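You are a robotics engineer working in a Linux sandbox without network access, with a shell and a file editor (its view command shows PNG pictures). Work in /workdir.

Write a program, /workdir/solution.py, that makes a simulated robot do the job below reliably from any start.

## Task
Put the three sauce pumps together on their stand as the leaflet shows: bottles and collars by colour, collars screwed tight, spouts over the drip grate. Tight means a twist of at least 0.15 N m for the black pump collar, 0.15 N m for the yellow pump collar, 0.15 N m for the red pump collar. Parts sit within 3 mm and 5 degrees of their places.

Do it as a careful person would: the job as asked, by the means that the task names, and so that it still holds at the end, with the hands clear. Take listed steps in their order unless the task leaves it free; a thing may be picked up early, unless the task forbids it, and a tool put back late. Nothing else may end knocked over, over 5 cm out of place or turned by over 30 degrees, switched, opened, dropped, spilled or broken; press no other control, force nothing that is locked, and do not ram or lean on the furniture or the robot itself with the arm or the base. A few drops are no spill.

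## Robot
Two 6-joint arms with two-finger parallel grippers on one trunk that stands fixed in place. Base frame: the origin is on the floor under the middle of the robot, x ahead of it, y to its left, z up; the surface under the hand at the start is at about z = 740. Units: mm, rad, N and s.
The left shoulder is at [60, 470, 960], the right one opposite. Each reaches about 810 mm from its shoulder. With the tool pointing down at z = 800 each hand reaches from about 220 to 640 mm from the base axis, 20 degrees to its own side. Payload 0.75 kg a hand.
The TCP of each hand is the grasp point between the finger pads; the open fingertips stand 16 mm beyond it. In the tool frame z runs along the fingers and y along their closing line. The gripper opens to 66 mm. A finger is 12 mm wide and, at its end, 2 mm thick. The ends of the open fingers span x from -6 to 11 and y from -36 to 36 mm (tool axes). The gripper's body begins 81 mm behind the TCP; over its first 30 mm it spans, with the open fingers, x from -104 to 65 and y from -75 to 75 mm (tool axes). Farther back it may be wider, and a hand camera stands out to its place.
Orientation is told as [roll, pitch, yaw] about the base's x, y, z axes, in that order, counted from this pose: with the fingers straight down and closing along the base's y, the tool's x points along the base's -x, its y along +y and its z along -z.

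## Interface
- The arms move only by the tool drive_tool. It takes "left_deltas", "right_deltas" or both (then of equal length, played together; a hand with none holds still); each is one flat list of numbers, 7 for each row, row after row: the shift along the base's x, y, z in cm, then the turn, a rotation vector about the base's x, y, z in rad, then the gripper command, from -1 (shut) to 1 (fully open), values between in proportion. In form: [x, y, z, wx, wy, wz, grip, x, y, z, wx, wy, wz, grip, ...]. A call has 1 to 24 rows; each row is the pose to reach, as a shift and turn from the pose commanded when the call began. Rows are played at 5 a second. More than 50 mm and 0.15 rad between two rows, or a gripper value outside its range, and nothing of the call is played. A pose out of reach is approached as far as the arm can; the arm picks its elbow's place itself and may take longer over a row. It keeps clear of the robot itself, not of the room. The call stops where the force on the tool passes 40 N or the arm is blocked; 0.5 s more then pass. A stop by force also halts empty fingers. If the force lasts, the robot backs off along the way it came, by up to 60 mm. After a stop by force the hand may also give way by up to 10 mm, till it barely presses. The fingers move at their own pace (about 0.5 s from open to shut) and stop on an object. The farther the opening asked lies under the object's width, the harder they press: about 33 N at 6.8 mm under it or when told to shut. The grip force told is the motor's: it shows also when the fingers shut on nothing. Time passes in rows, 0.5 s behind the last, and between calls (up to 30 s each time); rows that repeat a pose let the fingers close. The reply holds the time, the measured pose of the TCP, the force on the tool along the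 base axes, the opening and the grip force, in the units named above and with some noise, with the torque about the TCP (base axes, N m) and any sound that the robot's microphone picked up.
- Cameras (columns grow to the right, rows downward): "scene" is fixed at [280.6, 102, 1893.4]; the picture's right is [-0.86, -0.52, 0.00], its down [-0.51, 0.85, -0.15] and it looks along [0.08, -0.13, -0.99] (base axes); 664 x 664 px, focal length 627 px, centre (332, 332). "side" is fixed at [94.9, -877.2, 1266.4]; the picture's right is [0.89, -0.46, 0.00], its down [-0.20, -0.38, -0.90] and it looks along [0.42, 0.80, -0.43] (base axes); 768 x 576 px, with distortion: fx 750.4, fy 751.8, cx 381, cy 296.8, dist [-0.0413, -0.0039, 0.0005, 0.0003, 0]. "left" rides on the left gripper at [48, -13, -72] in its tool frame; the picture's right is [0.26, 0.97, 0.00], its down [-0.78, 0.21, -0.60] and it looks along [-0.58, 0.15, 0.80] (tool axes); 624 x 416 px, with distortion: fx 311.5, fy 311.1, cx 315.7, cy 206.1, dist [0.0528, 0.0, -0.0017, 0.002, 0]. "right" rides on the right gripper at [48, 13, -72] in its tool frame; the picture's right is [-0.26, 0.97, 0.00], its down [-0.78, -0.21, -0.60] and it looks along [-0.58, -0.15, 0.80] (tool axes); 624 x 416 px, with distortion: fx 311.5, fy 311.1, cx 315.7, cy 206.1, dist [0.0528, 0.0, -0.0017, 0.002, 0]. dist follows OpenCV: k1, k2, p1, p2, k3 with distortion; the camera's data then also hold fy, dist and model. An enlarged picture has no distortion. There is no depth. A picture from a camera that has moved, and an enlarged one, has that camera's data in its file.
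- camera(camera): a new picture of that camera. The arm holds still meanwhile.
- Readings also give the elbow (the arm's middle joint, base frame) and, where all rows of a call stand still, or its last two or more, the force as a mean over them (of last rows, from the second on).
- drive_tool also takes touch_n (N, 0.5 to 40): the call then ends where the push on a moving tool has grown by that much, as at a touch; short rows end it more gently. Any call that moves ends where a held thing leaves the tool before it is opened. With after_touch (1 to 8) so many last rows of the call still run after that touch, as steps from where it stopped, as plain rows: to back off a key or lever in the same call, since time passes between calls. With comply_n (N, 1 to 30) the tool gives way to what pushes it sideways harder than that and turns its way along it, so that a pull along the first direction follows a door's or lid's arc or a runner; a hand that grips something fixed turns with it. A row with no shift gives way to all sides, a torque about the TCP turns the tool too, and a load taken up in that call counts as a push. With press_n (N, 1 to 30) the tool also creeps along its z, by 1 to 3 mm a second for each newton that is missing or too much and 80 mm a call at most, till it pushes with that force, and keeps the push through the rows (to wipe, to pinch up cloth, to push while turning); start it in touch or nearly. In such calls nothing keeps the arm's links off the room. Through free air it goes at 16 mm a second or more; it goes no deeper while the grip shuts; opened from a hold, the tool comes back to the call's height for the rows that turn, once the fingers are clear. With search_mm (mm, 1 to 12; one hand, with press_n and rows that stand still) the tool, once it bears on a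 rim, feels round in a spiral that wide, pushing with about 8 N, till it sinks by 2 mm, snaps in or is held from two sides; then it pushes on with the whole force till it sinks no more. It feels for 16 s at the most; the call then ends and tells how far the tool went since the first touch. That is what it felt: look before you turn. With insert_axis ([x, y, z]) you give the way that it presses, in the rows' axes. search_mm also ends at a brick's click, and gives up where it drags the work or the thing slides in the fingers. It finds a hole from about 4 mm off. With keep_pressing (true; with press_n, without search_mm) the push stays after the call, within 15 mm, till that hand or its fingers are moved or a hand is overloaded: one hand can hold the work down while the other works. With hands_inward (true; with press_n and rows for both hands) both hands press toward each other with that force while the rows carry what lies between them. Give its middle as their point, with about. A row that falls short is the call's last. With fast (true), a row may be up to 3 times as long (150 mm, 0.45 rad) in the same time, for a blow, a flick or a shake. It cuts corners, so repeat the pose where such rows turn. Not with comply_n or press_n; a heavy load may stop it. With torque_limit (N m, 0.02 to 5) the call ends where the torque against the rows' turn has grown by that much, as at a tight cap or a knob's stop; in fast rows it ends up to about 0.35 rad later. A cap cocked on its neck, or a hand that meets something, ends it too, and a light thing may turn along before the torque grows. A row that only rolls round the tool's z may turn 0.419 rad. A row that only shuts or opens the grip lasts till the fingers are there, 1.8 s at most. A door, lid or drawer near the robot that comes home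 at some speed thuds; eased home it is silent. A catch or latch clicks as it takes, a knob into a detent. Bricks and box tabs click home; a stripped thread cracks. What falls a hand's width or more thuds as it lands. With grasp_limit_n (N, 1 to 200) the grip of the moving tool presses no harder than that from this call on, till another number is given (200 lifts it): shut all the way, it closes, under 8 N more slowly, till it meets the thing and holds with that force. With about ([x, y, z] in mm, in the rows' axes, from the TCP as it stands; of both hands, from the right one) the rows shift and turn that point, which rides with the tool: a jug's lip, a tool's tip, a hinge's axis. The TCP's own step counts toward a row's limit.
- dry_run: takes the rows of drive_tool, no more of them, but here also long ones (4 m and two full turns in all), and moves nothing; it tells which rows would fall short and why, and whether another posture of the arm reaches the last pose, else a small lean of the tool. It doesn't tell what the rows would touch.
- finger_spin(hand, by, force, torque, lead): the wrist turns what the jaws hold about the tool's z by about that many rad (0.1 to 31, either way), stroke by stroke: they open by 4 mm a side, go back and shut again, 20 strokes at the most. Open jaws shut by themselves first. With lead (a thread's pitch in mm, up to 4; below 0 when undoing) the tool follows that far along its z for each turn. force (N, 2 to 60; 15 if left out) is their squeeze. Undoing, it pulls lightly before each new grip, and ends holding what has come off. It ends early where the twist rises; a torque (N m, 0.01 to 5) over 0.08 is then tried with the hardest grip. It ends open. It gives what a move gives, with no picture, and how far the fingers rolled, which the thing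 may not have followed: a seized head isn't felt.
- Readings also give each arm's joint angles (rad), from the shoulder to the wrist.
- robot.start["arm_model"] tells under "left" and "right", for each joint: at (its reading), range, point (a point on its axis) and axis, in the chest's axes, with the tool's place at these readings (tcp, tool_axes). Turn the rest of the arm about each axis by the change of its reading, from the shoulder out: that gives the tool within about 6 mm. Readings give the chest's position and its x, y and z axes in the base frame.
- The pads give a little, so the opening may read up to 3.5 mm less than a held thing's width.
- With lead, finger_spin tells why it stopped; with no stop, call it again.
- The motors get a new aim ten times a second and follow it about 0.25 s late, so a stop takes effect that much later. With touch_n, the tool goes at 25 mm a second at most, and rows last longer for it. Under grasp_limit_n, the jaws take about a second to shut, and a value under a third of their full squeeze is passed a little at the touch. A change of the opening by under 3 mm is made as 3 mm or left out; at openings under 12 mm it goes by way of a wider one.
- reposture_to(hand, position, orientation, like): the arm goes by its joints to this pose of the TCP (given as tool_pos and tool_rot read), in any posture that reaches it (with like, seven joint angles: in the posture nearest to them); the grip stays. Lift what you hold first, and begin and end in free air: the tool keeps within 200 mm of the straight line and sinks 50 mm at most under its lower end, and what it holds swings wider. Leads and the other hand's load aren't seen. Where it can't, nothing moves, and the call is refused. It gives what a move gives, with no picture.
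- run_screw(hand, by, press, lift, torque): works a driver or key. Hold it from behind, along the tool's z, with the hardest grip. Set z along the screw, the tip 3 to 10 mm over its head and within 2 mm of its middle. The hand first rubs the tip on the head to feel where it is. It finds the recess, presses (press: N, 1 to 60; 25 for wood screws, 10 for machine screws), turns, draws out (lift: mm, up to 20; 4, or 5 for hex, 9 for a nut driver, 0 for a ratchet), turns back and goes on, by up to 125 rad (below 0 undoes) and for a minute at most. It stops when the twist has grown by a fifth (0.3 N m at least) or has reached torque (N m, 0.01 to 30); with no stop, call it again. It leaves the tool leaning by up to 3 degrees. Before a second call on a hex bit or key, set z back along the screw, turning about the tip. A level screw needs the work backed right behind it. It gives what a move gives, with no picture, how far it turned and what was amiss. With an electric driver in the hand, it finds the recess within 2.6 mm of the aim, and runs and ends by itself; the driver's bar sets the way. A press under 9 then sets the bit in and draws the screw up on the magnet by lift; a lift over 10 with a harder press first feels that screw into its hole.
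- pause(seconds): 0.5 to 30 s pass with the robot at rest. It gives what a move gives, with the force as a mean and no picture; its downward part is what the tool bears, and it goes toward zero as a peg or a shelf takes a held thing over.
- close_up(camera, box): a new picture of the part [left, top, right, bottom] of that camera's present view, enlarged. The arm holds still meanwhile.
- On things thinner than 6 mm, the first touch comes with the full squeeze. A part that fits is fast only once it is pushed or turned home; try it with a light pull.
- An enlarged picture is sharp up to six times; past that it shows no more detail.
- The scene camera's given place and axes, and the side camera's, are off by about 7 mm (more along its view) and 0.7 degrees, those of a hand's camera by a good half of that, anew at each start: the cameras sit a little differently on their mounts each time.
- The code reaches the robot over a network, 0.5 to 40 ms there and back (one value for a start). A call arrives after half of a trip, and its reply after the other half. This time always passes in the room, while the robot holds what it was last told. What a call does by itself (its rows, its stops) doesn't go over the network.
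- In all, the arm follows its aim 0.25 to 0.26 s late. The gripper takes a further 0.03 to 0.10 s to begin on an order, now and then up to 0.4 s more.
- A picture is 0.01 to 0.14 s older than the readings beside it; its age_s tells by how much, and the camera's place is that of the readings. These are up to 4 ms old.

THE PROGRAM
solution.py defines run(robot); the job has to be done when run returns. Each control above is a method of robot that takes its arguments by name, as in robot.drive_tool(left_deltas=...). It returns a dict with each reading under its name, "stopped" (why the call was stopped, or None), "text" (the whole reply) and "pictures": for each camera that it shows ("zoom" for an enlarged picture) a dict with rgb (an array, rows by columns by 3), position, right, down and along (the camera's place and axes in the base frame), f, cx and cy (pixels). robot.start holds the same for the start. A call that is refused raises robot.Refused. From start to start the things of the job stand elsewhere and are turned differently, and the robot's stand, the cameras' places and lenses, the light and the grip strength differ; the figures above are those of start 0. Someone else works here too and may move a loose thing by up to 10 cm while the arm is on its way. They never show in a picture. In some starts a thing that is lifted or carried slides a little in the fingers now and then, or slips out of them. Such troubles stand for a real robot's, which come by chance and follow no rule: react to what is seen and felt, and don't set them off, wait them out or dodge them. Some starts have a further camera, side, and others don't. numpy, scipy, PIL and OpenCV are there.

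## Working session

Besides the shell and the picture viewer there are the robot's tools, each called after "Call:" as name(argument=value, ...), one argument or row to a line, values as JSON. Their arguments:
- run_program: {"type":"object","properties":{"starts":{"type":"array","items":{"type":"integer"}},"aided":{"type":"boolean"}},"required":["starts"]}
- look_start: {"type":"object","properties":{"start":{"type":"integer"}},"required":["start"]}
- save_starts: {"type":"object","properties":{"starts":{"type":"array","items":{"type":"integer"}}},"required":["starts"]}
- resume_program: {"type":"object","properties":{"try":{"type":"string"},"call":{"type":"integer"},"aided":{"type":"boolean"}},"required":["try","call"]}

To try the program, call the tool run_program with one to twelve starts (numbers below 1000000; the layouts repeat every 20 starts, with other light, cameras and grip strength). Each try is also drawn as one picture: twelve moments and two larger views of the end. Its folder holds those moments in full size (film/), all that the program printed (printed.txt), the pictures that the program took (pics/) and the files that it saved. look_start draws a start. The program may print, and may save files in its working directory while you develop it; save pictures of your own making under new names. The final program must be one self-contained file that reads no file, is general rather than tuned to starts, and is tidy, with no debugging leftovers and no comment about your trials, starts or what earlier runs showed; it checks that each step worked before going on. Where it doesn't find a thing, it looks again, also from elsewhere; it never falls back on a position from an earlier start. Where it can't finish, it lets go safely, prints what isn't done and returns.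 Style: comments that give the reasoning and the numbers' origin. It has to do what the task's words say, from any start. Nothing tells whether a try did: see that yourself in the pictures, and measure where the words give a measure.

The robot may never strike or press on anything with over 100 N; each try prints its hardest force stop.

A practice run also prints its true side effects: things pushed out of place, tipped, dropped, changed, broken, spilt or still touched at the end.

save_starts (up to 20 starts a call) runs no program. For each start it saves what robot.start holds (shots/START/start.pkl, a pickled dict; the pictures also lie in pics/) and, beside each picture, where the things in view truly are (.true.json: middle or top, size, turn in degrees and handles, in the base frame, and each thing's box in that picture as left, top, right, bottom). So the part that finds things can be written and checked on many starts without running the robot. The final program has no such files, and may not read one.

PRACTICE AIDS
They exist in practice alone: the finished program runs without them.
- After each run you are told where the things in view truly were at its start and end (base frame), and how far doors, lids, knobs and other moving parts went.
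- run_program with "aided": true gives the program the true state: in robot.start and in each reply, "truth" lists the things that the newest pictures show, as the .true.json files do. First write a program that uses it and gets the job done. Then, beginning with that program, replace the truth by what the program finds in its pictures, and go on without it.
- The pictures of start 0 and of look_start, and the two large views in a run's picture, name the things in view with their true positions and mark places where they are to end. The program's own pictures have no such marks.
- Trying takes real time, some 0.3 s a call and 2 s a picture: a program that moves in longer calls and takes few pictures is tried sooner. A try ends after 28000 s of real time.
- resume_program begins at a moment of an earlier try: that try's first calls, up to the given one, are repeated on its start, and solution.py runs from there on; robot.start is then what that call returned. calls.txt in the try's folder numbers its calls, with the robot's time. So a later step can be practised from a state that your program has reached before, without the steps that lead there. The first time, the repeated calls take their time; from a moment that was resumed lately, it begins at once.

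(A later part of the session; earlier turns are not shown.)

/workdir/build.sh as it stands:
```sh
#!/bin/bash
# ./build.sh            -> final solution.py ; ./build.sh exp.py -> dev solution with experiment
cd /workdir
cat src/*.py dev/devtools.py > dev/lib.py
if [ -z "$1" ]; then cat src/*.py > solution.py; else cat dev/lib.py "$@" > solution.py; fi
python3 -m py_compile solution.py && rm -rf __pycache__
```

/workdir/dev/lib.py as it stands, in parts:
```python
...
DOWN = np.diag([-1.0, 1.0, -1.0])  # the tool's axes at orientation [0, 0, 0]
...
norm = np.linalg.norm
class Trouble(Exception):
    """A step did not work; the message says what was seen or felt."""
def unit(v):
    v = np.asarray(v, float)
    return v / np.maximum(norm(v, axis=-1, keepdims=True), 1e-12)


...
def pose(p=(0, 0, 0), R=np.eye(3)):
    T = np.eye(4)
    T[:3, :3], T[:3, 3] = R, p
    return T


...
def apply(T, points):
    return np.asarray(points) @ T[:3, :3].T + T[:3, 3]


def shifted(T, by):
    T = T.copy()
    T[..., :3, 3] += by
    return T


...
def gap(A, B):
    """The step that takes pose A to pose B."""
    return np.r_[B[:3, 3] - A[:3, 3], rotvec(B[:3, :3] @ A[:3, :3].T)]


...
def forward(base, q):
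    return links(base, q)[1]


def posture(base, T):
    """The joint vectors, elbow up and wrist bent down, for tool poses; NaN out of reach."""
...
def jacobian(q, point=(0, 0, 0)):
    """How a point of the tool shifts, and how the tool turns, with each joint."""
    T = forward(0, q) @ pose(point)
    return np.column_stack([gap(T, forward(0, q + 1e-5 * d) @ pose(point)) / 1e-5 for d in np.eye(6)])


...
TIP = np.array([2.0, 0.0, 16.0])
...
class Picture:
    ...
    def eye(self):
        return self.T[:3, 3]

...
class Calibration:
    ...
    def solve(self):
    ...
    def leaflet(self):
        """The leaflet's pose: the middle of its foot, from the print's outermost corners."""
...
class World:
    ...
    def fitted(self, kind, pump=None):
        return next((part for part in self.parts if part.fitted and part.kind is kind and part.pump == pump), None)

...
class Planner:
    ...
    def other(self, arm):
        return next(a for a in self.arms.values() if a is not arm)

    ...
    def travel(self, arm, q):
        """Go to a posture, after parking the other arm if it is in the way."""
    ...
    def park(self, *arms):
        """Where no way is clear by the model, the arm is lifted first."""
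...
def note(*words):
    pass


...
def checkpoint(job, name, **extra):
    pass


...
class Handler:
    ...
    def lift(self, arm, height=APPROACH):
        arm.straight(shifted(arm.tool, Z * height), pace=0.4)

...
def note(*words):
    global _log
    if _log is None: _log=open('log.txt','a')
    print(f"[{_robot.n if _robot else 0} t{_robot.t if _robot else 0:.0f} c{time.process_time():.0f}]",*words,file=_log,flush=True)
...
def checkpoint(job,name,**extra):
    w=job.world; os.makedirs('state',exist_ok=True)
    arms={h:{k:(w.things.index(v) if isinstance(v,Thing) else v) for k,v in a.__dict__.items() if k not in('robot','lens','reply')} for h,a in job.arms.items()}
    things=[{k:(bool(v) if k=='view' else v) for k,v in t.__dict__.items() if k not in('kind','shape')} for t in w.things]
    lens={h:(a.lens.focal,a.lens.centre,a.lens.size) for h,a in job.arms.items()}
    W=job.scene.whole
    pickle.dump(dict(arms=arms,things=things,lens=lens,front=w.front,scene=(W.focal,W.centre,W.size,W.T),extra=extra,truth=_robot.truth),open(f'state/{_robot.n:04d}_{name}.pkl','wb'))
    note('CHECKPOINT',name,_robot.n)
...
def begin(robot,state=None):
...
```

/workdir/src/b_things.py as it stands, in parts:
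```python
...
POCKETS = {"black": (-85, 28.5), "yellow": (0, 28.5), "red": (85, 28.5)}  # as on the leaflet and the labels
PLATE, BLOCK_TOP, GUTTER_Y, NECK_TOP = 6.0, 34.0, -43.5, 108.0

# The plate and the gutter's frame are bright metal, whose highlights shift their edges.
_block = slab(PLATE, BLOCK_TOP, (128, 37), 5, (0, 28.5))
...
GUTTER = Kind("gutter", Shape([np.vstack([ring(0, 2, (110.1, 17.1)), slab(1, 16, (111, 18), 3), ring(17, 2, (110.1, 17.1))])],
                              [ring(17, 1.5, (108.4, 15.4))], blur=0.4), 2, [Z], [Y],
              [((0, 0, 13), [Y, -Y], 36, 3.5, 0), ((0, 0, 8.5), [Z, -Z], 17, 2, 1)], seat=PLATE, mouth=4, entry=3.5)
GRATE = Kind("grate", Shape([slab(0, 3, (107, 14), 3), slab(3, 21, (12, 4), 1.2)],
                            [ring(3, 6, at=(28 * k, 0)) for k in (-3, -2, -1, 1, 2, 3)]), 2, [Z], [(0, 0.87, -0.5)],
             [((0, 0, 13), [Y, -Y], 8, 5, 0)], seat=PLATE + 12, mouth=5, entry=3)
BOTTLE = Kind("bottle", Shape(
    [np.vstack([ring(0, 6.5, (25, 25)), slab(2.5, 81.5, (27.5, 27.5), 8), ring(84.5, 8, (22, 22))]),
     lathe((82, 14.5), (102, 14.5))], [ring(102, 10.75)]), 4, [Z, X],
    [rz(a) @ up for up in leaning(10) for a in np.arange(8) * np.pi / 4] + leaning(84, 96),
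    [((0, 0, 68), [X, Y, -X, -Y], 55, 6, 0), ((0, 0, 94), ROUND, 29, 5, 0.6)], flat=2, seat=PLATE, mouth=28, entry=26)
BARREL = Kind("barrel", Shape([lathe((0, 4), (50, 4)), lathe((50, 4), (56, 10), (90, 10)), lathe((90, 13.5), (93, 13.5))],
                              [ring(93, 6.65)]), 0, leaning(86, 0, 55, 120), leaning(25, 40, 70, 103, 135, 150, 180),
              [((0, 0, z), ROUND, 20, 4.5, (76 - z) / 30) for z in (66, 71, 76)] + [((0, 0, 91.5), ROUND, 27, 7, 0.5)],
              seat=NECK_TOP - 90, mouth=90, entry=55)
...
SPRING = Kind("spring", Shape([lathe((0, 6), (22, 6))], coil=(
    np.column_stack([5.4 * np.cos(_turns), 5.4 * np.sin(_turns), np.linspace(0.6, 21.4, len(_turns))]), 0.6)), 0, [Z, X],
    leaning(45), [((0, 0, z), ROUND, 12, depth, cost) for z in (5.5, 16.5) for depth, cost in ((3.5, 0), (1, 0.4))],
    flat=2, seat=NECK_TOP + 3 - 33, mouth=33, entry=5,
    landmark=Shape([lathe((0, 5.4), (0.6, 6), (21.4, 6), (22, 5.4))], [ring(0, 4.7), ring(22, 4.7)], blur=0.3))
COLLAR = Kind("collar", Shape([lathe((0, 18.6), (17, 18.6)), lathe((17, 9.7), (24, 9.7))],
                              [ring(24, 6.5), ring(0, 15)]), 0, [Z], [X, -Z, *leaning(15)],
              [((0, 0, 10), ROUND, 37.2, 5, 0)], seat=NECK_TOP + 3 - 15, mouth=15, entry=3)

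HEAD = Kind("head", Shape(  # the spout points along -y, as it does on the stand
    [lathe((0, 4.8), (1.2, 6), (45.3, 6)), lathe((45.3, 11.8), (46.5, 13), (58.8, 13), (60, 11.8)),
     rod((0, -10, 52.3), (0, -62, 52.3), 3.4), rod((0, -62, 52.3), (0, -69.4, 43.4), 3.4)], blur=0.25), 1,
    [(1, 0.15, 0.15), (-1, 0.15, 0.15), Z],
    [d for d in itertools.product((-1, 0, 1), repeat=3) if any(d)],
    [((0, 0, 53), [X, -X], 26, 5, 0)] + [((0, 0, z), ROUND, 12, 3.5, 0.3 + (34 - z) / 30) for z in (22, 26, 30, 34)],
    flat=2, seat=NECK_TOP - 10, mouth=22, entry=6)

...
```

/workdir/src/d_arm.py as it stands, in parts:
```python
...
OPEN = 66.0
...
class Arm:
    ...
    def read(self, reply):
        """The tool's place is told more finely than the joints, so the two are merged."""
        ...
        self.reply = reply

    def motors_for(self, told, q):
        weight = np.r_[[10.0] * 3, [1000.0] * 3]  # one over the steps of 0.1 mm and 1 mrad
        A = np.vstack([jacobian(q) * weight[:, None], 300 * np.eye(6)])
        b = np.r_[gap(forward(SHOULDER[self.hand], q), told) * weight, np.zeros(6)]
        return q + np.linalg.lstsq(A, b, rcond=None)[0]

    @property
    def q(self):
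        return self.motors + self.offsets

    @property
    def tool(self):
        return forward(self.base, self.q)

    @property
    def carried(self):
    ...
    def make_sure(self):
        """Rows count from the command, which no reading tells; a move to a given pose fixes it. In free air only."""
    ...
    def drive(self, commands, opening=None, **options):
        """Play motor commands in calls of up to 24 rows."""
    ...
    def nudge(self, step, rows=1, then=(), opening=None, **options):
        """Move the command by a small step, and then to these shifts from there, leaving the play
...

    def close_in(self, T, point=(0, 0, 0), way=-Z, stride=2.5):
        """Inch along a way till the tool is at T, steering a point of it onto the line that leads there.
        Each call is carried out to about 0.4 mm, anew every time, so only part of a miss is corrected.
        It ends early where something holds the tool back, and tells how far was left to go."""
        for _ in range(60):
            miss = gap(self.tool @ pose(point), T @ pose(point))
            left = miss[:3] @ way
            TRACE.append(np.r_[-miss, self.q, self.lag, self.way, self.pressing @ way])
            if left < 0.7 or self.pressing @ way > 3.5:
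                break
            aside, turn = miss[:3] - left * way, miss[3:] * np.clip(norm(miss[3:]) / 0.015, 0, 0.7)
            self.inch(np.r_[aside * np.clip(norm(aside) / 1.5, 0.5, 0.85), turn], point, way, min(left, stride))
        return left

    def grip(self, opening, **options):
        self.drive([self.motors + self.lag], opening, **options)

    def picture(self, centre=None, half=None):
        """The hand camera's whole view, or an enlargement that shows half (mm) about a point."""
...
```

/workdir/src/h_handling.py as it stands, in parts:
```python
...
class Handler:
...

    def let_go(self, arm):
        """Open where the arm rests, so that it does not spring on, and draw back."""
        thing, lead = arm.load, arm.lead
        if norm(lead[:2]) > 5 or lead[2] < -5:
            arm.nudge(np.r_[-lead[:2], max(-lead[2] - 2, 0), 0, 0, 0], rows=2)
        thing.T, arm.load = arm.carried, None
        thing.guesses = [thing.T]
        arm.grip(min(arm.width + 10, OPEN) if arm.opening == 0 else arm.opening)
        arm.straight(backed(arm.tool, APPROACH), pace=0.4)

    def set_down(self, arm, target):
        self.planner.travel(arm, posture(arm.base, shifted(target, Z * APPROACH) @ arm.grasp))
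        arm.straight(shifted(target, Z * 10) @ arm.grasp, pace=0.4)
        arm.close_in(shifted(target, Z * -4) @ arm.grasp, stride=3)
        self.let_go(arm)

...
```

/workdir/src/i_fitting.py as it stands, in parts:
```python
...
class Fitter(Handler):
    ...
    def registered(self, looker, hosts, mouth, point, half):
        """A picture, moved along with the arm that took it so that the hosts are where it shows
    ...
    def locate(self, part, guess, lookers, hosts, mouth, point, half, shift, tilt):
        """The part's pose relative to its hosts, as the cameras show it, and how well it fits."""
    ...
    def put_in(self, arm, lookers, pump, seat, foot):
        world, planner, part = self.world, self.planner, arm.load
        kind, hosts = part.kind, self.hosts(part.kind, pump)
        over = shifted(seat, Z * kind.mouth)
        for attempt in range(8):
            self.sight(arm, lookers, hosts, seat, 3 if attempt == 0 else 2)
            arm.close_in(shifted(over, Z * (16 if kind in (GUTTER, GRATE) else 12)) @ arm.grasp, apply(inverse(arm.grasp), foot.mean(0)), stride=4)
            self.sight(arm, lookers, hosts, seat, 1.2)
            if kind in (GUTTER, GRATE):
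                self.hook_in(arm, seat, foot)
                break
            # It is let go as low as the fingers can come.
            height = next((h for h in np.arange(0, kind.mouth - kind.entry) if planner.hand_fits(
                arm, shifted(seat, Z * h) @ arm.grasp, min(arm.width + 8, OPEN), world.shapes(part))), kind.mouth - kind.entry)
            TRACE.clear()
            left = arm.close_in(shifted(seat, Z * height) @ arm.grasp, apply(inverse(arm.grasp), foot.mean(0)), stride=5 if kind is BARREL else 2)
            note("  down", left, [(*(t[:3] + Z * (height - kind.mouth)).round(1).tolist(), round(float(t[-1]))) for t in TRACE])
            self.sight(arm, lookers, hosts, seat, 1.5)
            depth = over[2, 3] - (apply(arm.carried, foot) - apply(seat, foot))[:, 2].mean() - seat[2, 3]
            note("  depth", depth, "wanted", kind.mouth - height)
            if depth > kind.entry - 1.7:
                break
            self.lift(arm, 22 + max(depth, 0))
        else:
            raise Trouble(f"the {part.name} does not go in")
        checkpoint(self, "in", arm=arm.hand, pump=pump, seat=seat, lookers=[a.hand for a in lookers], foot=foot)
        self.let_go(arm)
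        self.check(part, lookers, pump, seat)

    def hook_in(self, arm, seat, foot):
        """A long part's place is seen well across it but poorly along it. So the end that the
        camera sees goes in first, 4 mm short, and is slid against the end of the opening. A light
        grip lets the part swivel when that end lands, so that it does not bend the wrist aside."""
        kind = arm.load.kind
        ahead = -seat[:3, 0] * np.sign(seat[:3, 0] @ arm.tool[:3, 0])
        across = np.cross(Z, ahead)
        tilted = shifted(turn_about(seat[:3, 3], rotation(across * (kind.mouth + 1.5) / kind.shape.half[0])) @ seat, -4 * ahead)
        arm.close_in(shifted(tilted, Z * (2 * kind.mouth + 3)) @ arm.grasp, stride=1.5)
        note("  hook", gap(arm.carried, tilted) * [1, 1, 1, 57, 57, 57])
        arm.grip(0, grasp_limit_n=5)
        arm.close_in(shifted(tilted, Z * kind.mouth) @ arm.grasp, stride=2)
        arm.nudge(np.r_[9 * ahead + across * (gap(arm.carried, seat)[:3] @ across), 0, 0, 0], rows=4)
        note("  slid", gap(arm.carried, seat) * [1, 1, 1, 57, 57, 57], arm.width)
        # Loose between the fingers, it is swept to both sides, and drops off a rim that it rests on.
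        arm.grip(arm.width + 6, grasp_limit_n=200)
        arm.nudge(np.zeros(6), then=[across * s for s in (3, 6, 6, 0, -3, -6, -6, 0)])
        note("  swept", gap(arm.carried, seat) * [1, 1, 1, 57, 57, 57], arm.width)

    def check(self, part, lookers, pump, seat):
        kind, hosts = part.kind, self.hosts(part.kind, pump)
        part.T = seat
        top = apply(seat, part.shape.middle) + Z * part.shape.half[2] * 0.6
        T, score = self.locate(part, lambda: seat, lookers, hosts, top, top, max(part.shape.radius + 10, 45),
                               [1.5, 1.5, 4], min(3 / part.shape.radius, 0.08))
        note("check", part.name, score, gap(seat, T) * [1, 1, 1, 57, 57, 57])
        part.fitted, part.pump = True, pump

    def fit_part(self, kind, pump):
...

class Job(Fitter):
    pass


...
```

View /workdir/pics/a.png

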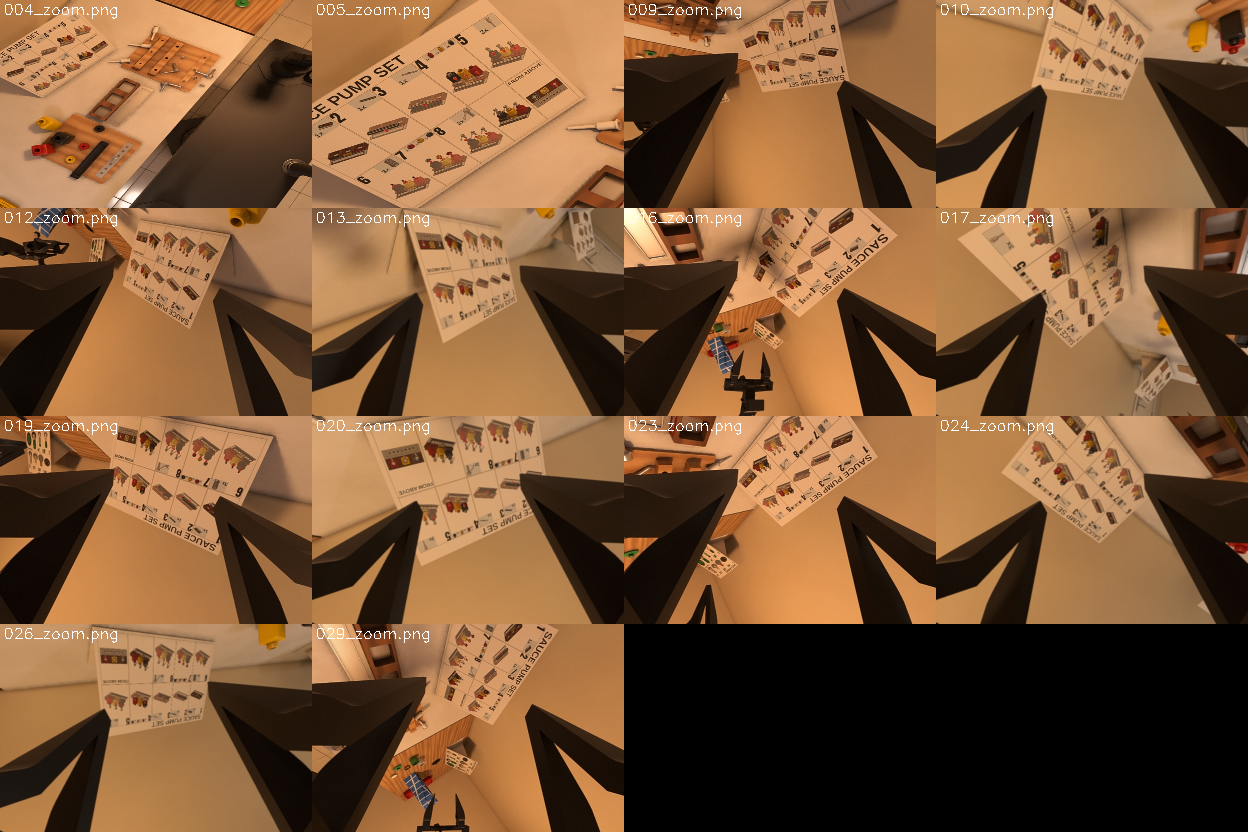

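```bash
cd /workdir && python3 - <<'E'
p='src/b_things.py'; s=open(p).read()
s=s.replace("seat=NECK_TOP + 3 - 15, mouth=15, entry=3)","seat=NECK_TOP + 3 - 14, mouth=14, entry=7)")
s=s.replace("flat=2, seat=NECK_TOP - 10, mouth=22, entry=6)","flat=2, seat=SPRING.seat + 22, mouth=21, entry=6)")
s=s.replace('''PLATE, BLOCK_TOP, GUTTER_Y, NECK_TOP = 6.0, 34.0, -43.5, 108.0
''','''PLATE, BLOCK_TOP, GUTTER_Y, NECK_TOP = 6.0, 34.0, -43.5, 108.0
PITCH, THREAD = 3.0, 6.0  # a collar laid on its neck goes down 6 mm in two turns
''')
open(p,'w').write(s)
p='src/i_fitting.py'; s=open(p).read()
s=s.replace("for h in np.arange(0, kind.mouth - kind.entry) if","for h in np.arange((THREAD - 1.5) * (kind is COLLAR), kind.mouth - kind.entry) if")
a=s.index('class Job(Fitter)')
s=s[:a].rstrip()+'\n'
open(p,'w').write(s)
E
cat > src/j_job.py <<'E'


# ---------------------------------------------------------------------------
# Screwing the collars, turning the spouts, and the job as a whole
# ---------------------------------------------------------------------------

ROLL = np.eye(6)[5]
STEPS = [(GUTTER, None), (GRATE, None), *itertools.product((BOTTLE, BARREL, SPRING, COLLAR, HEAD), POCKETS)]


class Job(Fitter):
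    def twist(self, arm):
        """The torque (N m) with which the hand turns clockwise, seen from above."""
        return arm.reply[arm.hand + "_torque"][2]

    def stroke(self, arm):
        """Roll the wrist through its range, following the thread down; how far it went, and whether the twist rose."""
        start = arm.q[5]
        while arm.q[5] < 2.3:
            step = 0.13 * (ROLL + np.linalg.solve(jacobian(arm.q), np.r_[Z * -PITCH / (2 * np.pi), 0, 0, 0]))
            try:
                arm.drive(list(arm.motors + arm.lag + np.arange(1, 11)[:, None] * step), torque_limit=0.15)
            except Trouble as stop:
                note("   stop", stop, arm.q[5], self.twist(arm))
                if arm.width < 30:
                    raise
            note("   turn", arm.q[5], self.twist(arm), arm.lag[5], arm.width)
            if arm.reply["stopped"] or self.twist(arm) > 0.24:
                # The wrist gives 12 N m for each rad that it is held back.
                for _ in range(5):
                    if self.twist(arm) > 0.27:
                        return arm.q[5] - start, True
                    arm.drive([arm.motors + arm.lag + 0.012 * ROLL] * 2)
                    note("   more", arm.q[5], self.twist(arm), arm.lag[5], arm.width)
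        return arm.q[5] - start, False

    def screw(self, pump):
        world, planner = self.world, self.planner
        collar, seat, hosts = world.fitted(COLLAR, pump), world.seat(COLLAR, pump), self.hosts(COLLAR, pump)
        arm = min(self.arms.values(), key=lambda arm: norm((seat[:3, 3] - arm.base_at_stand)[:2]))
        arm.base, turned = arm.base_at_stand, 0.0
        planner.park(planner.other(arm))

        def wound_back(height):
            q = posture(arm.base, pose(seat[:3, 3] + Z * height, DOWN))
            return q + (-2.6 - q[5]) * ROLL

        for count in range(5):
            # The fingertips stay 7 mm over the collar's lower rim.
            height = max(THREAD - PITCH * turned / (2 * np.pi), 0) + 7 + TIP[2]
            arm.opening = 52
            if count:
                arm.roll(-2.6)
                self.lift(arm, 14)
                arm.make_sure()
            else:
                planner.travel(arm, wound_back(height + 22))
            self.registered(arm, hosts, seat[:3, 3], seat[:3, 3], 60)
            arm.close_in(forward(arm.base, wound_back(height)), stride=3)
            note("  miss", gap(arm.tool, forward(arm.base, wound_back(height))))
            arm.grip(0, grasp_limit_n=14)
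            if not 33 < arm.width < 39.5:
                raise Trouble(f"the fingers shut to {arm.width} mm on the {collar.name}")
            by, tight = self.stroke(arm)
            turned += by
            arm.grip(52, grasp_limit_n=200)
            note("stroke", by, turned, tight)
            if tight:
                break
        self.lift(arm, 25)
        T, score = self.locate(collar, lambda: seat, [arm], hosts, seat[:3, 3], seat[:3, 3], 55, [0.5, 0.5, 4], 0.05)
        note("check", "collar", score, gap(seat, T) * [1, 1, 1, 57, 57, 57])
E
python3 - <<'E'
p='/workdir/src/d_arm.py'; s=open(p).read()
s=s.replace('''    @property
    def lead(self):''','''    def roll(self, to):
        """Turn the last joint alone, for which a row may be 0.419 rad long."""
        command, by = self.motors + self.lag, to - self.q[5]
        self.drive([command + np.eye(6)[5] * a for a in np.linspace(0, by, 2 + int(abs(by) / 0.4))[1:]])

    @property
    def lead(self):''')
open(p,'w').write(s)
E
cat > dev/e14.py <<'E'
def _run(robot):
    job,e=begin(robot,'/workdir/runs/034_start5/state/0563_spring-red.pkl'); A=job.arms; robot=job.robot; w=job.world; P=job.planner
    for pump in POCKETS:
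        job.fit_part(COLLAR,pump); checkpoint(job,f'laid-{pump}')
        job.screw(pump); checkpoint(job,f'collar-{pump}')
    P.park(*A.values())
    for y in (-90,30,150):
        p=job.scene.picture(apply(w.leaflet.T,[40,-y,70]),70); cv2.imwrite(f'leaf{y}.png',p.rgb[:,:,::-1])
    job.fit_part(HEAD,'black'); checkpoint(job,f'head-black')
def run(robot):
    try: _run(robot)
    except Exception as e:
        import traceback; note(traceback.format_exc())
E
./build.sh dev/e14.py
```

```text
(no output)
```

Call:
resume_program(
  try="runs/034_start5",
  call=563,
  aided=true,
)

```text
start 5: the program ran to its end; ended at 881 s after 162 calls; force stops 0; side effects: pumps collar0 is still touched; picture: runs/037_start5/film.png
truly, at the start (base frame, mm): sauce stand middle [497.0, -22.0, 757.0], turned -91.0 degrees; black sauce bottle middle [651.0, 333.0, 795.0], turned -136.0 degrees; pump barrel middle [605.0, -419.0, 758.0], turned 22.0 degrees; pump spring middle [336.0, -131.0, 751.0], turned 105.0 degrees; pump head middle [494.0, -397.0, 775.0], turned -168.0 degrees; yellow sauce bottle middle [609.0, 223.0, 799.0], turned 4.0 degrees; pump barrel middle [644.0, -335.0, 749.0], turned -2.0 degrees; pump spring middle [502.0, -185.0, 759.0], turned 91.0 degrees; pump head middle [397.0, -405.0, 757.0], turned -82.0 degrees; red sauce bottle middle [558.0, 398.0, 799.0], turned -89.0 degrees; pump barrel middle [641.0, -255.0, 753.0], turned 103.0 degrees; pump spring middle [444.0, -262.0, 759.0], turned -35.0 degrees; pump head middle [362.0, -183.0, 753.0], turned -116.0 degrees; drip gutter middle [404.0, 311.0, 756.0], turned -89.0 degrees; drip grate middle [337.0, 311.0, 758.0], turned -89.0 degrees; black pump collar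 middle [478.0, 248.0, 760.0], turned -176.0 degrees
truly, at the end (base frame, mm): sauce stand middle [374.0, 20.0, 757.0], turned -93.0 degrees; black sauce bottle middle [405.0, 102.0, 800.0], turned -93.0 degrees; pump barrel middle [405.0, 101.0, 807.0], turned 86.0 degrees; pump head middle [492.0, -397.0, 775.0], turned -168.0 degrees; yellow sauce bottle middle [403.0, 19.0, 797.0], turned -3.0 degrees; pump barrel middle [404.0, 19.0, 804.0], turned 9.0 degrees; pump spring middle [400.0, -67.0, 829.0], turned 90.0 degrees; pump head middle [395.0, -405.0, 757.0], turned -82.0 degrees; red sauce bottle middle [399.0, -66.0, 797.0], turned 177.0 degrees; pump barrel middle [399.0, -67.0, 804.0], turned -150.0 degrees; pump head middle [360.0, -183.0, 753.0], turned -117.0 degrees; drip gutter middle [332.0, 22.0, 754.0], turned -93.0 degrees; drip grate middle [332.0, 21.0, 767.0], turned -93.0 degrees; black pump collar middle [402.0, 99.0, 851.0], turned 156.0 degrees; yellow pump collar middle [489.0, 381.0, 760.0], turned -113.0 degrees; red pump collar middle [474.0, 312.0, 760.0], turned -89.0 degrees
```

```bash
cd /workdir && grep -v -e register -e locate runs/037_start5/log.txt | cut -c1-330
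```

```text
[563 t711 c1] plans [('left', 0.06)]
[565 t714 c1] examine black collar 1 [0.79 0.7  0.7 ] [ 2.16  3.68 -2.19  2.13 -0.82 -1.07]
[565 t714 c1]   base [-1.5  -0.15  1.11]
[565 t714 c1] take black collar left cost 0.0 tool [487.38 244.15 768.13] [-0.  0. -1.] grasp [ 0.68  1.88 21.  ] 57.2
[567 t720 c1] examine black collar 1 [0.82 0.7 ] [-0.73 -0.4  -0.04 -0.03 -0.02  1.75]
[567 t720 c1]   both [-0.39 -0.26 -0.25  0.01  0.01  1.87]
[567 t720 c1]   base [-1.27 -0.24  1.57]
[573 t725 c1]   miss [-0.04 -0.83 -0.5  -0.    0.    0.  ]
[574 t726 c1]   width 36.8 of 37.2
[578 t738 c2] observer 3.3831762783625057
[579 t744 c3] CHECKPOINT above 579
[581 t744 c3] sight black collar to seat [ -1.06   2.62 -35.91   1.42   2.79  -0.11] TRUE [([-83.2, 28.3, 146.0], 261.0, 0)]
[587 t747 c3] sight black collar to seat [ -1.    -0.32 -24.42  -0.18  -0.48  -0.04] TRUE [([-85.2, 28.1, 134.0], 261.0, 3)]
[589 t749 c3]   down 18.75275382251243 [(1.0, 0.3, 10.4, 0), (0.2, -0.3, 9.3, 2), (0.1, -0.6, 9.3, 4)]
[591 t749 c3] sight black collar to seat [ -1.39   0.17 -23.37  -0.41  -0.28  -0.03] TRUE [([-85.2, 29.1, 133.0], 261.0, 2)]
[591 t749 c3]   depth -9.370973727530782 wanted 9.5
[594 t751 c4] sight black collar to seat [ -2.06   0.28 -43.97  -0.18   0.28   0.09] TRUE [([-84.2, 29.2, 153.0], 260.0, 2)]
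[602 t756 c4] sight black collar to seat [ -1.51   0.14 -26.39  -0.32  -0.19  -0.07] TRUE [([-84.2, 28.2, 136.0], 261.0, 3)]
[613 t765 c4]   down 5.935482684472845 [(1.5, -0.1, 12.4, 0), (0.1, -0.3, 8.6, 0), (0.4, -0.6, 8.5, 2), (-0.8, 0.4, 5.2, 0), (0.4, -0.7, 4.5, 0), (0.4, 0.4, 2.1, 0), (-0.1, 0.8, 0.4, 0), (0.5, 0.2, -0.4, 1), (0.5, -0.2, -2.1, 1), (0.8, -0.3, -3.3, 1), (1.0, -0.5, -3.5, 3), (1.1, -0.5, -3.6, 4)]
[615 t765 c4] sight black collar to seat [ -1.52   1.02 -10.92   0.26  -0.23   0.05] TRUE [([-84.2, 29.2, 120.0], 260.0, 2)]
[615 t765 c4]   depth 3.081375421748021 wanted 9.5
[618 t767 c5] sight black collar to seat [ -1.48   1.76 -34.35   1.28   0.88   0.19] TRUE [([-83.2, 28.3, 144.0], 260.0, 2)]
[624 t770 c5] sight black collar to seat [ -1.61   0.43 -26.57  -0.48   0.1   -0.09] TRUE [([-84.2, 28.2, 136.0], 261.0, 3)]
[632 t777 c5]   down 6.124957580804789 [(1.6, -0.4, 12.6, 3), (-1.1, 1.1, 6.9, 1), (-0.9, 0.6, 4.8, 0), (-0.6, 0.7, 2.9, 0), (0.2, -0.2, 1.9, 0), (1.3, -0.9, 1.5, 2), (0.4, 0.4, -3.0, 1), (0.7, 0.1, -3.4, 2), (0.8, 0.1, -3.4, 4)]
[634 t777 c5] sight black collar to seat [ -1.18   0.75 -10.87   0.15  -0.11  -0.31] TRUE [([-84.2, 28.2, 120.0], 261.0, 2)]
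[634 t777 c5]   depth 3.1265851833725264 wanted 9.5
[637 t778 c6] sight black collar to seat [ -1.02   1.4  -34.49   1.04   0.81   0.01] TRUE [([-83.2, 28.3, 144.0], 261.0, 2)]
[642 t781 c6] sight black collar to seat [ -0.73  -0.03 -25.7   -0.3   -0.31   0.01] TRUE [([-84.2, 28.2, 135.0], 261.0, 3)]
[650 t787 c6]   down 4.878355406062838 [(0.7, 0.0, 11.7, 2), (-0.4, 0.3, 7.7, 1), (0.2, 0.2, 1.7, 1), (-0.4, 0.7, -0.5, 0), (-0.2, -0.2, -1.1, 1), (-0.2, 0.1, -2.9, 2), (0.9, -0.5, -3.8, 2), (0.9, -0.5, -4.0, 3), (1.0, -0.8, -4.6, 5)]
[652 t787 c6] sight black collar to seat [-1.22  0.97 -9.74  0.67  3.16 -0.14] TRUE [([-83.2, 28.3, 120.0], 261.0, 1)]
[652 t787 c6]   depth 4.275610652527462 wanted 9.5
[655 t789 c7] sight black collar to seat [ -1.6    0.88 -35.38   0.76   3.67  -0.01] TRUE [([-83.2, 28.3, 145.0], 261.0, 1)]
[660 t792 c7] sight black collar to seat [ -0.85   0.38 -26.31  -0.02   0.01   0.11] TRUE [([-83.2, 28.3, 136.0], 261.0, 4)]
[671 t800 c7]   down 3.6076807633860426 [(0.8, -0.4, 12.3, 0), (0.7, 0.1, 10.3, 0), (0.4, -0.1, 7.5, 0), (0.5, -0.4, 5.5, 1), (-0.7, 0.1, 2.9, 0), (-0.3, -0.5, 1.6, 0), (-0.5, -0.3, 0.4, 0), (-0.3, -0.4, -1.2, 1), (-0.0, -0.2, -3.0, 2), (0.5, -0.2, -3.2, 3), (1.2, -0.1, -3.9, 3), (1.6, -0.4, -5.9, 4)]
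[673 t800 c7] sight black collar to seat [  0.24  -0.13  -7.69  -8.37 -10.77   0.25] TRUE [([-83.3, 30.3, 117.0], 260.0, 13)]
[673 t800 c7]   depth 6.315956154892433 wanted 9.5
[673 t800 c7] CHECKPOINT in 673
[677 t803 c8] check black collar 0.6597879536499744 [ 0.29  1.21  5.92  0.63  0.03 -0.  ] TRUE [([-85.2, 28.1, 115.0], 261.0, 0)]
[677 t803 c8] CHECKPOINT laid-black 677
[687 t820 c8]   miss [ 0.61 -0.73 -0.06 -0.01 -0.01 -0.  ]
[689 t824 c8]    turn -1.3159719207522846 0.04 0.010708209661723922 37.1
[690 t826 c8]    turn -0.015850776239019412 0.05 0.010583310767724737 37.1
[691 t829 c8]    turn 1.291667566384945 0.11 0.003062570173376855 37.1
[692 t832 c8]    turn 2.5907420940809147 0.1 0.003989729550455845 37.1
[693 t832 c8] stroke 5.194876283880468 5.194876283880468 False
[701 t841 c8]   miss [ 0.72 -1.64  2.42 -0.01 -0.01  0.  ]
[703 t845 c8]    turn -1.3147963327039502 0.05 0.009017191188331664 37.1
[704 t847 c8]    turn -0.010613752391326375 0.05 0.004839869929284316 37.1
[705 t850 c8]    turn 1.2857061021948182 0.0 0.008525598534694145 37.1
[706 t853 c8]    turn 2.587750672460767 0.09 0.006487804235786321 36.8
[707 t854 c8] stroke 5.189175957365791 10.384052241246259 False
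[715 t862 c8]   miss [ 0.93  0.11  1.73 -0.   -0.   -0.  ]
[717 t867 c8]    turn -1.3128151072721952 0.11 0.007219736893795625 36.8
[718 t870 c8]    stop stopped in row 10 (left hand): the torque grew by the amount asked; the commanded pose is now the measured one -0.10285555235509056 -0.14
[718 t870 c8]    turn -0.10285555235509056 -0.14 0.0 36.2
[719 t871 c8]    more -0.10469950714055248 -0.02 0.013843954785461937 36.2
[720 t872 c8]    more -0.09083172543555762 0.09 0.01197617308046707 36.2
[721 t873 c8]    more -0.0844258853936571 0.07 0.01757033303856654 36.2
[722 t874 c8]    more -0.06966101412587097 0.11 0.01480546177078041 36.2
[723 t875 c8]    more -0.06509085626121378 0.15 0.02223530390612322 36.2
[724 t878 c8]    turn 1.2577037078682016 0.12 -0.0005539026425256388 26.2
[725 t881 c8]    stop stopped in row 3 (left hand): the held thing left the tool; the commanded pose is now the measured one 1.6034793048703295 0.0
[725 t881 c8] Traceback (most recent call last):
  File "solution.py", line 2212, in run
    try: _run(robot)
         ~~~~^^^^^^^
  File "solution.py", line 2206, in _run
    job.screw(pump); checkpoint(job,f'collar-{pump}')
    ~~~~~~~~~^^^^^^
  File "solution.py", line 2087, in screw
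    by, tight = self.stroke(arm)
                ~~~~~~~~~~~^^^^^
  File "solution.py", line 2045, in stroke
    arm.drive(list(arm.motors + arm.lag + np.arange(1, 11)[:, None] * step), torque_limit=0.15)
    ~~~~~~~~~^^^^^^^^^^^^^^^^^^^^^^^^^^^^^^^^^^^^^^^^^^^^^^^^^^^^^^^^^^^^^^^^^^^^^^^^^^^^^^^^^^
  File "solution.py", line 908, in drive
    raise Trouble(reply["stopped"])
<run_path>.Trouble: stopped in row 3 (left hand): the held thing left the tool; the commanded pose is now the measured one
```

```bash
cd /workdir && python3 - <<'E'
p='src/d_arm.py'; s=open(p).read()
s=s.replace("def close_in(self, T, point=(0, 0, 0), way=-Z, stride=2.5):","def close_in(self, T, point=(0, 0, 0), way=-Z, stride=2.5, touch=0.0):")
s=s.replace("        It ends early where something holds the tool back, and tells how far was left to go.\"\"\"",
"        It ends early where something holds the tool back, and tells how far was left to go. The play\n        is uncertain by 4 mm, so that is heeded sooner in the last stretch (touch), where it is expected.\"\"\"")
s=s.replace("self.pressing @ way > 3.5:","self.pressing @ way > (3 if left < touch else 7):")
open(p,'w').write(s)
p='src/h_handling.py'; s=open(p).read()
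s=s.replace("arm.close_in(shifted(target, Z * -4) @ arm.grasp, stride=3)","arm.close_in(shifted(target, Z * -4) @ arm.grasp, stride=3, touch=6)")
s=s.replace('''    def let_go(self, arm):
        """Open where the arm rests, so that it does not spring on, and draw back."""
''','''    def let_go(self, arm, sweep=False):
        """Open where the arm rests, so that it does not spring on, and draw back. In a sweep the
        thing, loose between the fingers, is pushed to both sides, and drops off a rim that it rests on."""
''')
s=s.replace('''        arm.grip(min(arm.width + 10, OPEN) if arm.opening == 0 else arm.opening)
''','''        arm.grip(min(arm.width + (6 if sweep else 10), OPEN), grasp_limit_n=200)
        if sweep:
            across = unit(arm.tool[:3, 1] * [1, 1, 0])
            arm.nudge(np.zeros(6), then=[across * s for s in (3, 6, 6, 3, 0, -3, -6, -6, -3, 0, 1)])
''')
open(p,'w').write(s)
p='src/i_fitting.py'; s=open(p).read()
a=s.index('        # Loose between the fingers'); b=s.index('    def check(')
s=s[:a]+'\n'+s[b:]
s=s.replace("        self.let_go(arm)\n        self.check","        self.let_go(arm, sweep=kind in (GUTTER, GRATE, COLLAR))\n        self.check")
s=s.replace("stride=5 if kind is BARREL else 2)","stride=5 if kind is BARREL else 2,\n                                touch=kind.mouth - height + 2)")
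s=s.replace("arm.close_in(shifted(tilted, Z * kind.mouth) @ arm.grasp, stride=2)","arm.close_in(shifted(tilted, Z * kind.mouth) @ arm.grasp, stride=2, touch=kind.mouth)")
open(p,'w').write(s)
p='src/b_things.py'; s=open(p).read()
s=s.replace("mouth=14, entry=7)","mouth=14, entry=3)")
open(p,'w').write(s)
p='src/j_job.py'; s=open(p).read()
a=s.index('    def stroke('); b=s.index('    def screw(')
s=s[:a]+'''    def stroke(self, arm):
        """Roll the wrist through its range, following the thread down. It tells whether the collar
        came tight. Fingers that slip for long walk off the collar, so once the twist rises it goes
        by single rows; wrist, pads and bottle take up one such row with about 0.4 N m."""
        width, rising = arm.width, False
        while arm.q[5] < 2.3:
            step = 0.13 * (ROLL + np.linalg.solve(jacobian(arm.q), np.r_[Z * -PITCH / (2 * np.pi), 0, 0, 0]))
            if rising:
                arm.drive([arm.motors + arm.lag + 0.1 * ROLL] * 3)
            else:
                with contextlib.suppress(Trouble):
                    arm.drive(list(arm.motors + arm.lag + np.arange(1, 11)[:, None] * step), torque_limit=0.15)
            note("   turn", rising, arm.q[5], self.twist(arm), arm.lag[5], arm.width, arm.reply["stopped"])
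            if arm.width < width - 2:
                raise Trouble("the fingers slipped off the collar")
            if rising and self.twist(arm) > TIGHT:
                return True
            rising = bool(arm.reply["stopped"]) or self.twist(arm) > 0.16
        return False

'''+s[b:]
s=s.replace("            by, tight = self.stroke(arm)\n            turned += by\n","            tight = self.stroke(arm)\n            turned += arm.q[5] + 2.6\n            if tight and getattr(self,'extra',0): self.extra(arm)\n").replace('note("stroke", by, turned','note("stroke", turned').replace("grasp_limit_n=14","grasp_limit_n=17")
s=s.replace("ROLL = np.eye(6)[5]\n","ROLL = np.eye(6)[5]\nTIGHT = 0.3  # N m as read: the 0.15 asked for, and as much again for the wrist's friction and the noise\n")
open(p,'w').write(s)
E
cat > dev/e14.py <<'E'
def _run(robot):
    job,e=begin(robot,'/workdir/runs/034_start5/state/0563_spring-red.pkl'); A=job.arms; robot=job.robot; w=job.world; P=job.planner
    def extra(arm):
        arm.grip(0,grasp_limit_n=200)
        for k in range(4):
            arm.drive([arm.motors+arm.lag+0.05*ROLL]*3); note('extra',arm.q[5],job.twist(arm),arm.lag[5],arm.width,[l for l in arm.reply['text'].split('\n') if 'heard' in l])
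    for pump in POCKETS:
        if pump=='red': job.extra=extra
        job.fit_part(COLLAR,pump); checkpoint(job,f'laid-{pump}')
        job.screw(pump); checkpoint(job,f'collar-{pump}')
    P.park(*A.values())
    for y in (-90,30,150):
        p=job.scene.picture(apply(w.leaflet.T,[40,-y,70]),70); cv2.imwrite(f'leaf{y}.png',p.rgb[:,:,::-1])
    job.fit_part(HEAD,'black'); checkpoint(job,f'head-black')
def run(robot):
    try: _run(robot)
    except Exception as e:
        import traceback; note(traceback.format_exc())
E
./build.sh dev/e14.py
```

```text
(no output)
```

Call:
resume_program(
  try="runs/034_start5",
  call=563,
  aided=true,
)

```text
start 5: the program ran to its end; ended at 1040 s after 233 calls; force stops 0; side effects: pumps collar2 is still touched; picture: runs/038_start5/film.png
truly, at the start (base frame, mm): sauce stand middle [497.0, -22.0, 757.0], turned -91.0 degrees; black sauce bottle middle [651.0, 333.0, 795.0], turned -136.0 degrees; pump barrel middle [605.0, -419.0, 758.0], turned 22.0 degrees; pump spring middle [336.0, -131.0, 751.0], turned 105.0 degrees; pump head middle [494.0, -397.0, 775.0], turned -168.0 degrees; yellow sauce bottle middle [609.0, 223.0, 799.0], turned 4.0 degrees; pump barrel middle [644.0, -335.0, 749.0], turned -2.0 degrees; pump spring middle [502.0, -185.0, 759.0], turned 91.0 degrees; pump head middle [397.0, -405.0, 757.0], turned -82.0 degrees; red sauce bottle middle [558.0, 398.0, 799.0], turned -89.0 degrees; pump barrel middle [641.0, -255.0, 753.0], turned 103.0 degrees; pump spring middle [444.0, -262.0, 759.0], turned -35.0 degrees; pump head middle [362.0, -183.0, 753.0], turned -116.0 degrees; drip gutter middle [404.0, 311.0, 756.0], turned -89.0 degrees; drip grate middle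 [337.0, 311.0, 758.0], turned -89.0 degrees; black pump collar middle [478.0, 248.0, 760.0], turned -176.0 degrees
truly, at the end (base frame, mm): sauce stand middle [375.0, 20.0, 757.0], turned -94.0 degrees; black sauce bottle middle [410.0, 103.0, 797.0], turned -95.0 degrees; pump barrel middle [409.0, 103.0, 804.0], turned 85.0 degrees; pump head middle [492.0, -397.0, 775.0], turned -168.0 degrees; yellow sauce bottle middle [404.0, 19.0, 797.0], turned -5.0 degrees; pump barrel middle [404.0, 18.0, 804.0], turned 8.0 degrees; pump head middle [395.0, -405.0, 757.0], turned -82.0 degrees; red sauce bottle middle [398.0, -67.0, 798.0], turned 176.0 degrees; pump barrel middle [397.0, -68.0, 806.0], turned 151.0 degrees; pump head middle [360.0, -183.0, 753.0], turned -117.0 degrees; drip gutter middle [333.0, 22.0, 754.0], turned -94.0 degrees; drip grate middle [334.0, 21.0, 767.0], turned -94.0 degrees; black pump collar middle [410.0, 103.0, 849.0], turned 154.0 degrees; yellow pump collar middle [404.0, 19.0, 849.0], turned -129.0 degrees; red pump collar middle [396.0, -68.0, 857.0], turned 173.0 degrees; pump board middle [463.0, -310.0, 759.0], turned -90.0 degrees
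```

```bash
cd /workdir && grep -v -e register -e locate -e examine -e base -e both runs/038_start5/log.txt | sed 's/TRUE.*//' | cut -c1-250
```

```text
[563 t711 c1] plans [('left', 0.06)]
[565 t714 c1] take black collar left cost 0.0 tool [487.35 244.1  768.03] [-0.  0. -1.] grasp [ 0.68  1.88 21.  ] 57.2
[573 t725 c2]   miss [-0.42 -0.2   0.07 -0.    0.    0.  ]
[574 t727 c2]   width 36.8 of 37.2
[578 t738 c3] observer 3.5565205357383043
[579 t744 c3] CHECKPOINT above 579
[581 t744 c3] sight black collar to seat [ -1.09   3.16 -35.39   0.5    2.49   0.03] 
[587 t748 c3] sight black collar to seat [ -2.27   1.48 -25.65   0.61   0.17   0.11] 
[598 t756 c3]   down 6.5919637183850455 [(2.3, -1.5, 11.7, 1), (0.7, 0.2, 10.1, 1), (-0.0, 0.6, 9.0, 1), (0.2, 0.6, 7.9, 1), (0.4, 0.1, 5.7, 1), (0.1, -0.3, 4.1, 2), (0.0, -0.1, 1.7, 1), (-0.4, 0.2, 0.1, 0), (-0.4, 0.3, -2.7, 0), (-0.2, 0.1, -2.8, 1)
[600 t756 c4] sight black collar to seat [ -0.85   0.66 -10.72   0.61   0.8   -0.09] 
[600 t756 c4]   depth 3.2838813130592825 wanted 9.5
[600 t756 c4] CHECKPOINT in 600
[605 t762 c4] check black collar 0.5892184971024875 [ 0.68  0.69  5.64  0.41 -1.34  0.01] 
[605 t762 c4] CHECKPOINT laid-black 605
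[617 t780 c4]   miss [-0.2  -0.71  0.57 -0.   -0.   -0.  ]
[619 t786 c4]    turn False -1.307038525769846 0.06 0.006736777112017256 37.1 None
[620 t789 c4]    turn False -0.01358370228951209 0.06 0.01328562159580343 37.1 None
[621 t791 c4]    turn False 1.2862759186225137 0.03 0.013431829344619839 37.1 None
[622 t794 c4]    turn False 2.5889032814034763 0.01 0.010806713462052198 37.1 None
[623 t794 c4] stroke 5.188903281403476 False
[633 t804 c4]   miss [ 0.25 -0.15  0.4  -0.    0.   -0.  ]
[635 t808 c4]    turn False -1.3034352849658344 0.08 0.0089508967792582 37.1 None
[636 t811 c4]    turn False -0.005477013291286911 0.09 0.010993621166822749 37.1 None
[637 t814 c4]    turn False 1.292390244353417 0.06 0.013128365647931961 37.1 None
[638 t816 c4]    turn False 2.5951863560443718 0.09 0.010335762034681117 37.1 None
[639 t817 c4] stroke 10.384089637447849 False
[647 t825 c5]   miss [ 0.19 -0.02 -0.41 -0.    0.    0.  ]
[649 t830 c5]    turn False -1.3068144939038262 0.1 0.008528562931440442 36.8 None
[650 t833 c5]    turn False -0.02689665255399149 -0.05 0.0 36.2 stopped in row 10 (left hand): the torque grew by the amount asked; the commanded pose is now the measured one
[651 t834 c5]    turn True 0.04559612820196963 0.29 0.027507219244038886 36.5 None
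[652 t836 c5]    turn True 0.14661258482363262 0.32 0.026490762622375902 36.8 None
[653 t836 c5] stroke 13.13070222227148 True
[655 t838 c5] check collar 0.6410138053297864 [-0.74  0.05  1.21  0.46  1.91 -0.01] 
[655 t838 c5] CHECKPOINT collar-black 655
[655 t838 c5] plans [('left', 0.1)]
[658 t843 c6] take yellow collar left cost 0.08 tool [496.06 378.36 769.22] [ 0.13 -0.11 -0.98] grasp [ 0.04  0.05 21.18] 57.2
[667 t853 c6]   miss [-0.74 -0.22 -0.26  0.    0.01 -0.  ]
[668 t855 c6]   width 35.8 of 37.2
[670 t861 c7] observer 3.148755033972521
[671 t866 c7] CHECKPOINT above 671
[673 t866 c7] sight yellow collar to seat [  2.14   2.27 -33.99  -1.22  -0.91   0.1 ] 
[676 t868 c7] sight yellow collar to seat [ -0.16   0.56 -26.17  -0.83  -0.51  -0.1 ] 
[686 t876 c7]   down 7.4760822170558185 [(0.2, -0.6, 12.2, -1), (-1.1, 0.1, 10.8, -1), (-0.7, 1.3, 7.0, 0), (-0.4, 0.8, 4.7, 0), (-0.3, 0.7, 4.7, 0), (0.0, 0.1, 1.8, 0), (-0.1, 0.6, -0.5, 0), (-0.0, 0.2, -1.3, 0), (0.4, -0.4, -1.3, 1), (0.4, -1.2, -1
[688 t876 c8] sight yellow collar to seat [ -0.38   0.67 -11.58  -1.8   -2.3   -0.03] 
[688 t876 c8]   depth 2.429642267899794 wanted 9.5
[688 t876 c8] CHECKPOINT in 688
[693 t881 c8] check yellow collar 0.5678026328018522 [ 0.26 -0.22  6.38  1.11  0.04 -0.  ] 
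[693 t881 c8] CHECKPOINT laid-yellow 693
[704 t899 c8]   miss [ 0.59 -0.91  0.47 -0.01 -0.   -0.  ]
[706 t903 c8]    turn False -1.3052251989082129 0.09 0.006721220110746495 37.1 None
[707 t906 c8]    turn False -0.00798042686787277 0.05 0.009476669745513899 37.1 None
[708 t908 c8]    turn False 1.2955296193400594 0.06 0.005965447561847359 37.1 None
[709 t911 c8]    turn False 2.595059870680241 0.07 0.006434125581823658 37.1 None
[710 t912 c8] stroke 5.195059870680241 False
[720 t922 c8]   miss [ 0.08 -0.54  3.97  0.    0.   -0.  ]
[722 t926 c8]    turn False -1.307029805735576 0.06 0.00545428001286874 37.1 None
[723 t928 c8]    turn False -0.010005172384594703 0.05 0.008433801429800797 37.1 None
[724 t931 c8]    turn False 1.2867783404055828 0.09 0.011654051056201542 37.1 None
[725 t933 c8]    turn False 2.589083744427448 0.05 0.009351505126285353 37.1 None
[726 t934 c8] stroke 10.38414361510769 False
[733 t942 c9]   miss [ 0.22 -0.35  2.18  0.    0.    0.  ]
[735 t946 c9]    turn False -1.3151606689465876 0.03 0.011851735386587237 37.1 None
[736 t950 c9]    turn False -0.025617466526979882 -0.08 0.0 36.2 stopped in row 10 (left hand): the torque grew by the amount asked; the commanded pose is now the measured one
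[737 t951 c9]    turn True 0.03753999906402882 0.33 0.036842534408991295 36.2 None
[738 t952 c9] stroke 13.021683614171717 True
[740 t953 c9] check collar 0.6665767957626274 [-0.71  0.07  0.92  0.61  2.03 -0.01] 
[740 t953 c9] CHECKPOINT collar-yellow 740
[740 t953 c9] plans [('left', 0.39)]
[743 t958 c10] take red collar left cost 0.33 tool [480.23 308.1  769.16] [ 0.29  0.18 -0.94] grasp [ 0.94 -1.63 21.02] 57.2
[750 t967 c10]   miss [-1.09 -0.51 -0.74  0.    0.    0.  ]
[751 t968 c10]   width 36.8 of 37.2
[753 t975 c11] observer 2.9413072881015245
[754 t980 c11] CHECKPOINT above 754
[756 t980 c11] sight red collar to seat [  1.99   1.38 -35.15  -1.01  -2.88   0.13] 
[761 t983 c11] sight red collar to seat [ -2.68   1.48 -25.48  -0.14  -0.21   0.15] 
[767 t988 c11]   down 7.225609395657557 [(2.7, -1.5, 11.5, 2), (-1.4, 0.5, 8.3, 0), (0.2, 1.3, 5.2, 0), (0.2, 1.0, -0.7, 0), (0.8, -0.9, -1.0, 0), (1.1, -1.4, -1.2, 3), (1.6, -1.7, -2.3, 5)]
[769 t988 c12] sight red collar to seat [ -1.27   1.49 -11.77  -2.32  -2.43  -0.12] 
[769 t988 c12]   depth 2.2011577819314425 wanted 9.5
[769 t988 c12] CHECKPOINT in 769
[774 t994 c12] check red collar 0.2707527807716727 [ 1.73 -0.44  6.36  3.04 -4.92 -0.11] 
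[774 t994 c12] CHECKPOINT laid-red 774
[783 t1015 c12]   miss [-0.07  2.02  0.94  0.01 -0.01  0.  ]
[785 t1020 c12]    turn False -1.3070485938198608 0.15 0.01817598368994 39.0 None
[786 t1022 c13]    turn False -0.009536658839132519 0.03 0.020672325120891392 39.0 None
[787 t1025 c13]    turn False 1.2883316881821025 0.07 0.022808652180224653 39.0 None
[788 t1029 c13]    turn False 2.5885799192397014 0.11 0.02254658339932769 39.0 None
[789 t1030 c13] stroke 5.188579919239702 False
[794 t1037 c13]   miss [-0.06 -0.04  3.03 -0.01  0.   -0.  ]
[796 t1040 c13]    turn False -1.3104508904378174 0.05 0.01509419985230287 36.2 None
[796 t1040 c13] Traceback (most recent call last):
  File "solution.py", line 2220, in run
    try: _run(robot)
         ~~~~^^^^^^^
  File "solution.py", line 2214, in _run
    job.screw(pump); checkpoint(job,f'collar-{pump}')
    ~~~~~~~~~^^^^^^
  File "solution.py", line 2089, in screw
    tight = self.stroke(arm)
  File "solution.py", line 2056, in stroke
    raise Trouble("the fingers slipped off the collar")
<run_path>.Trouble: the fingers slipped off the collar
```

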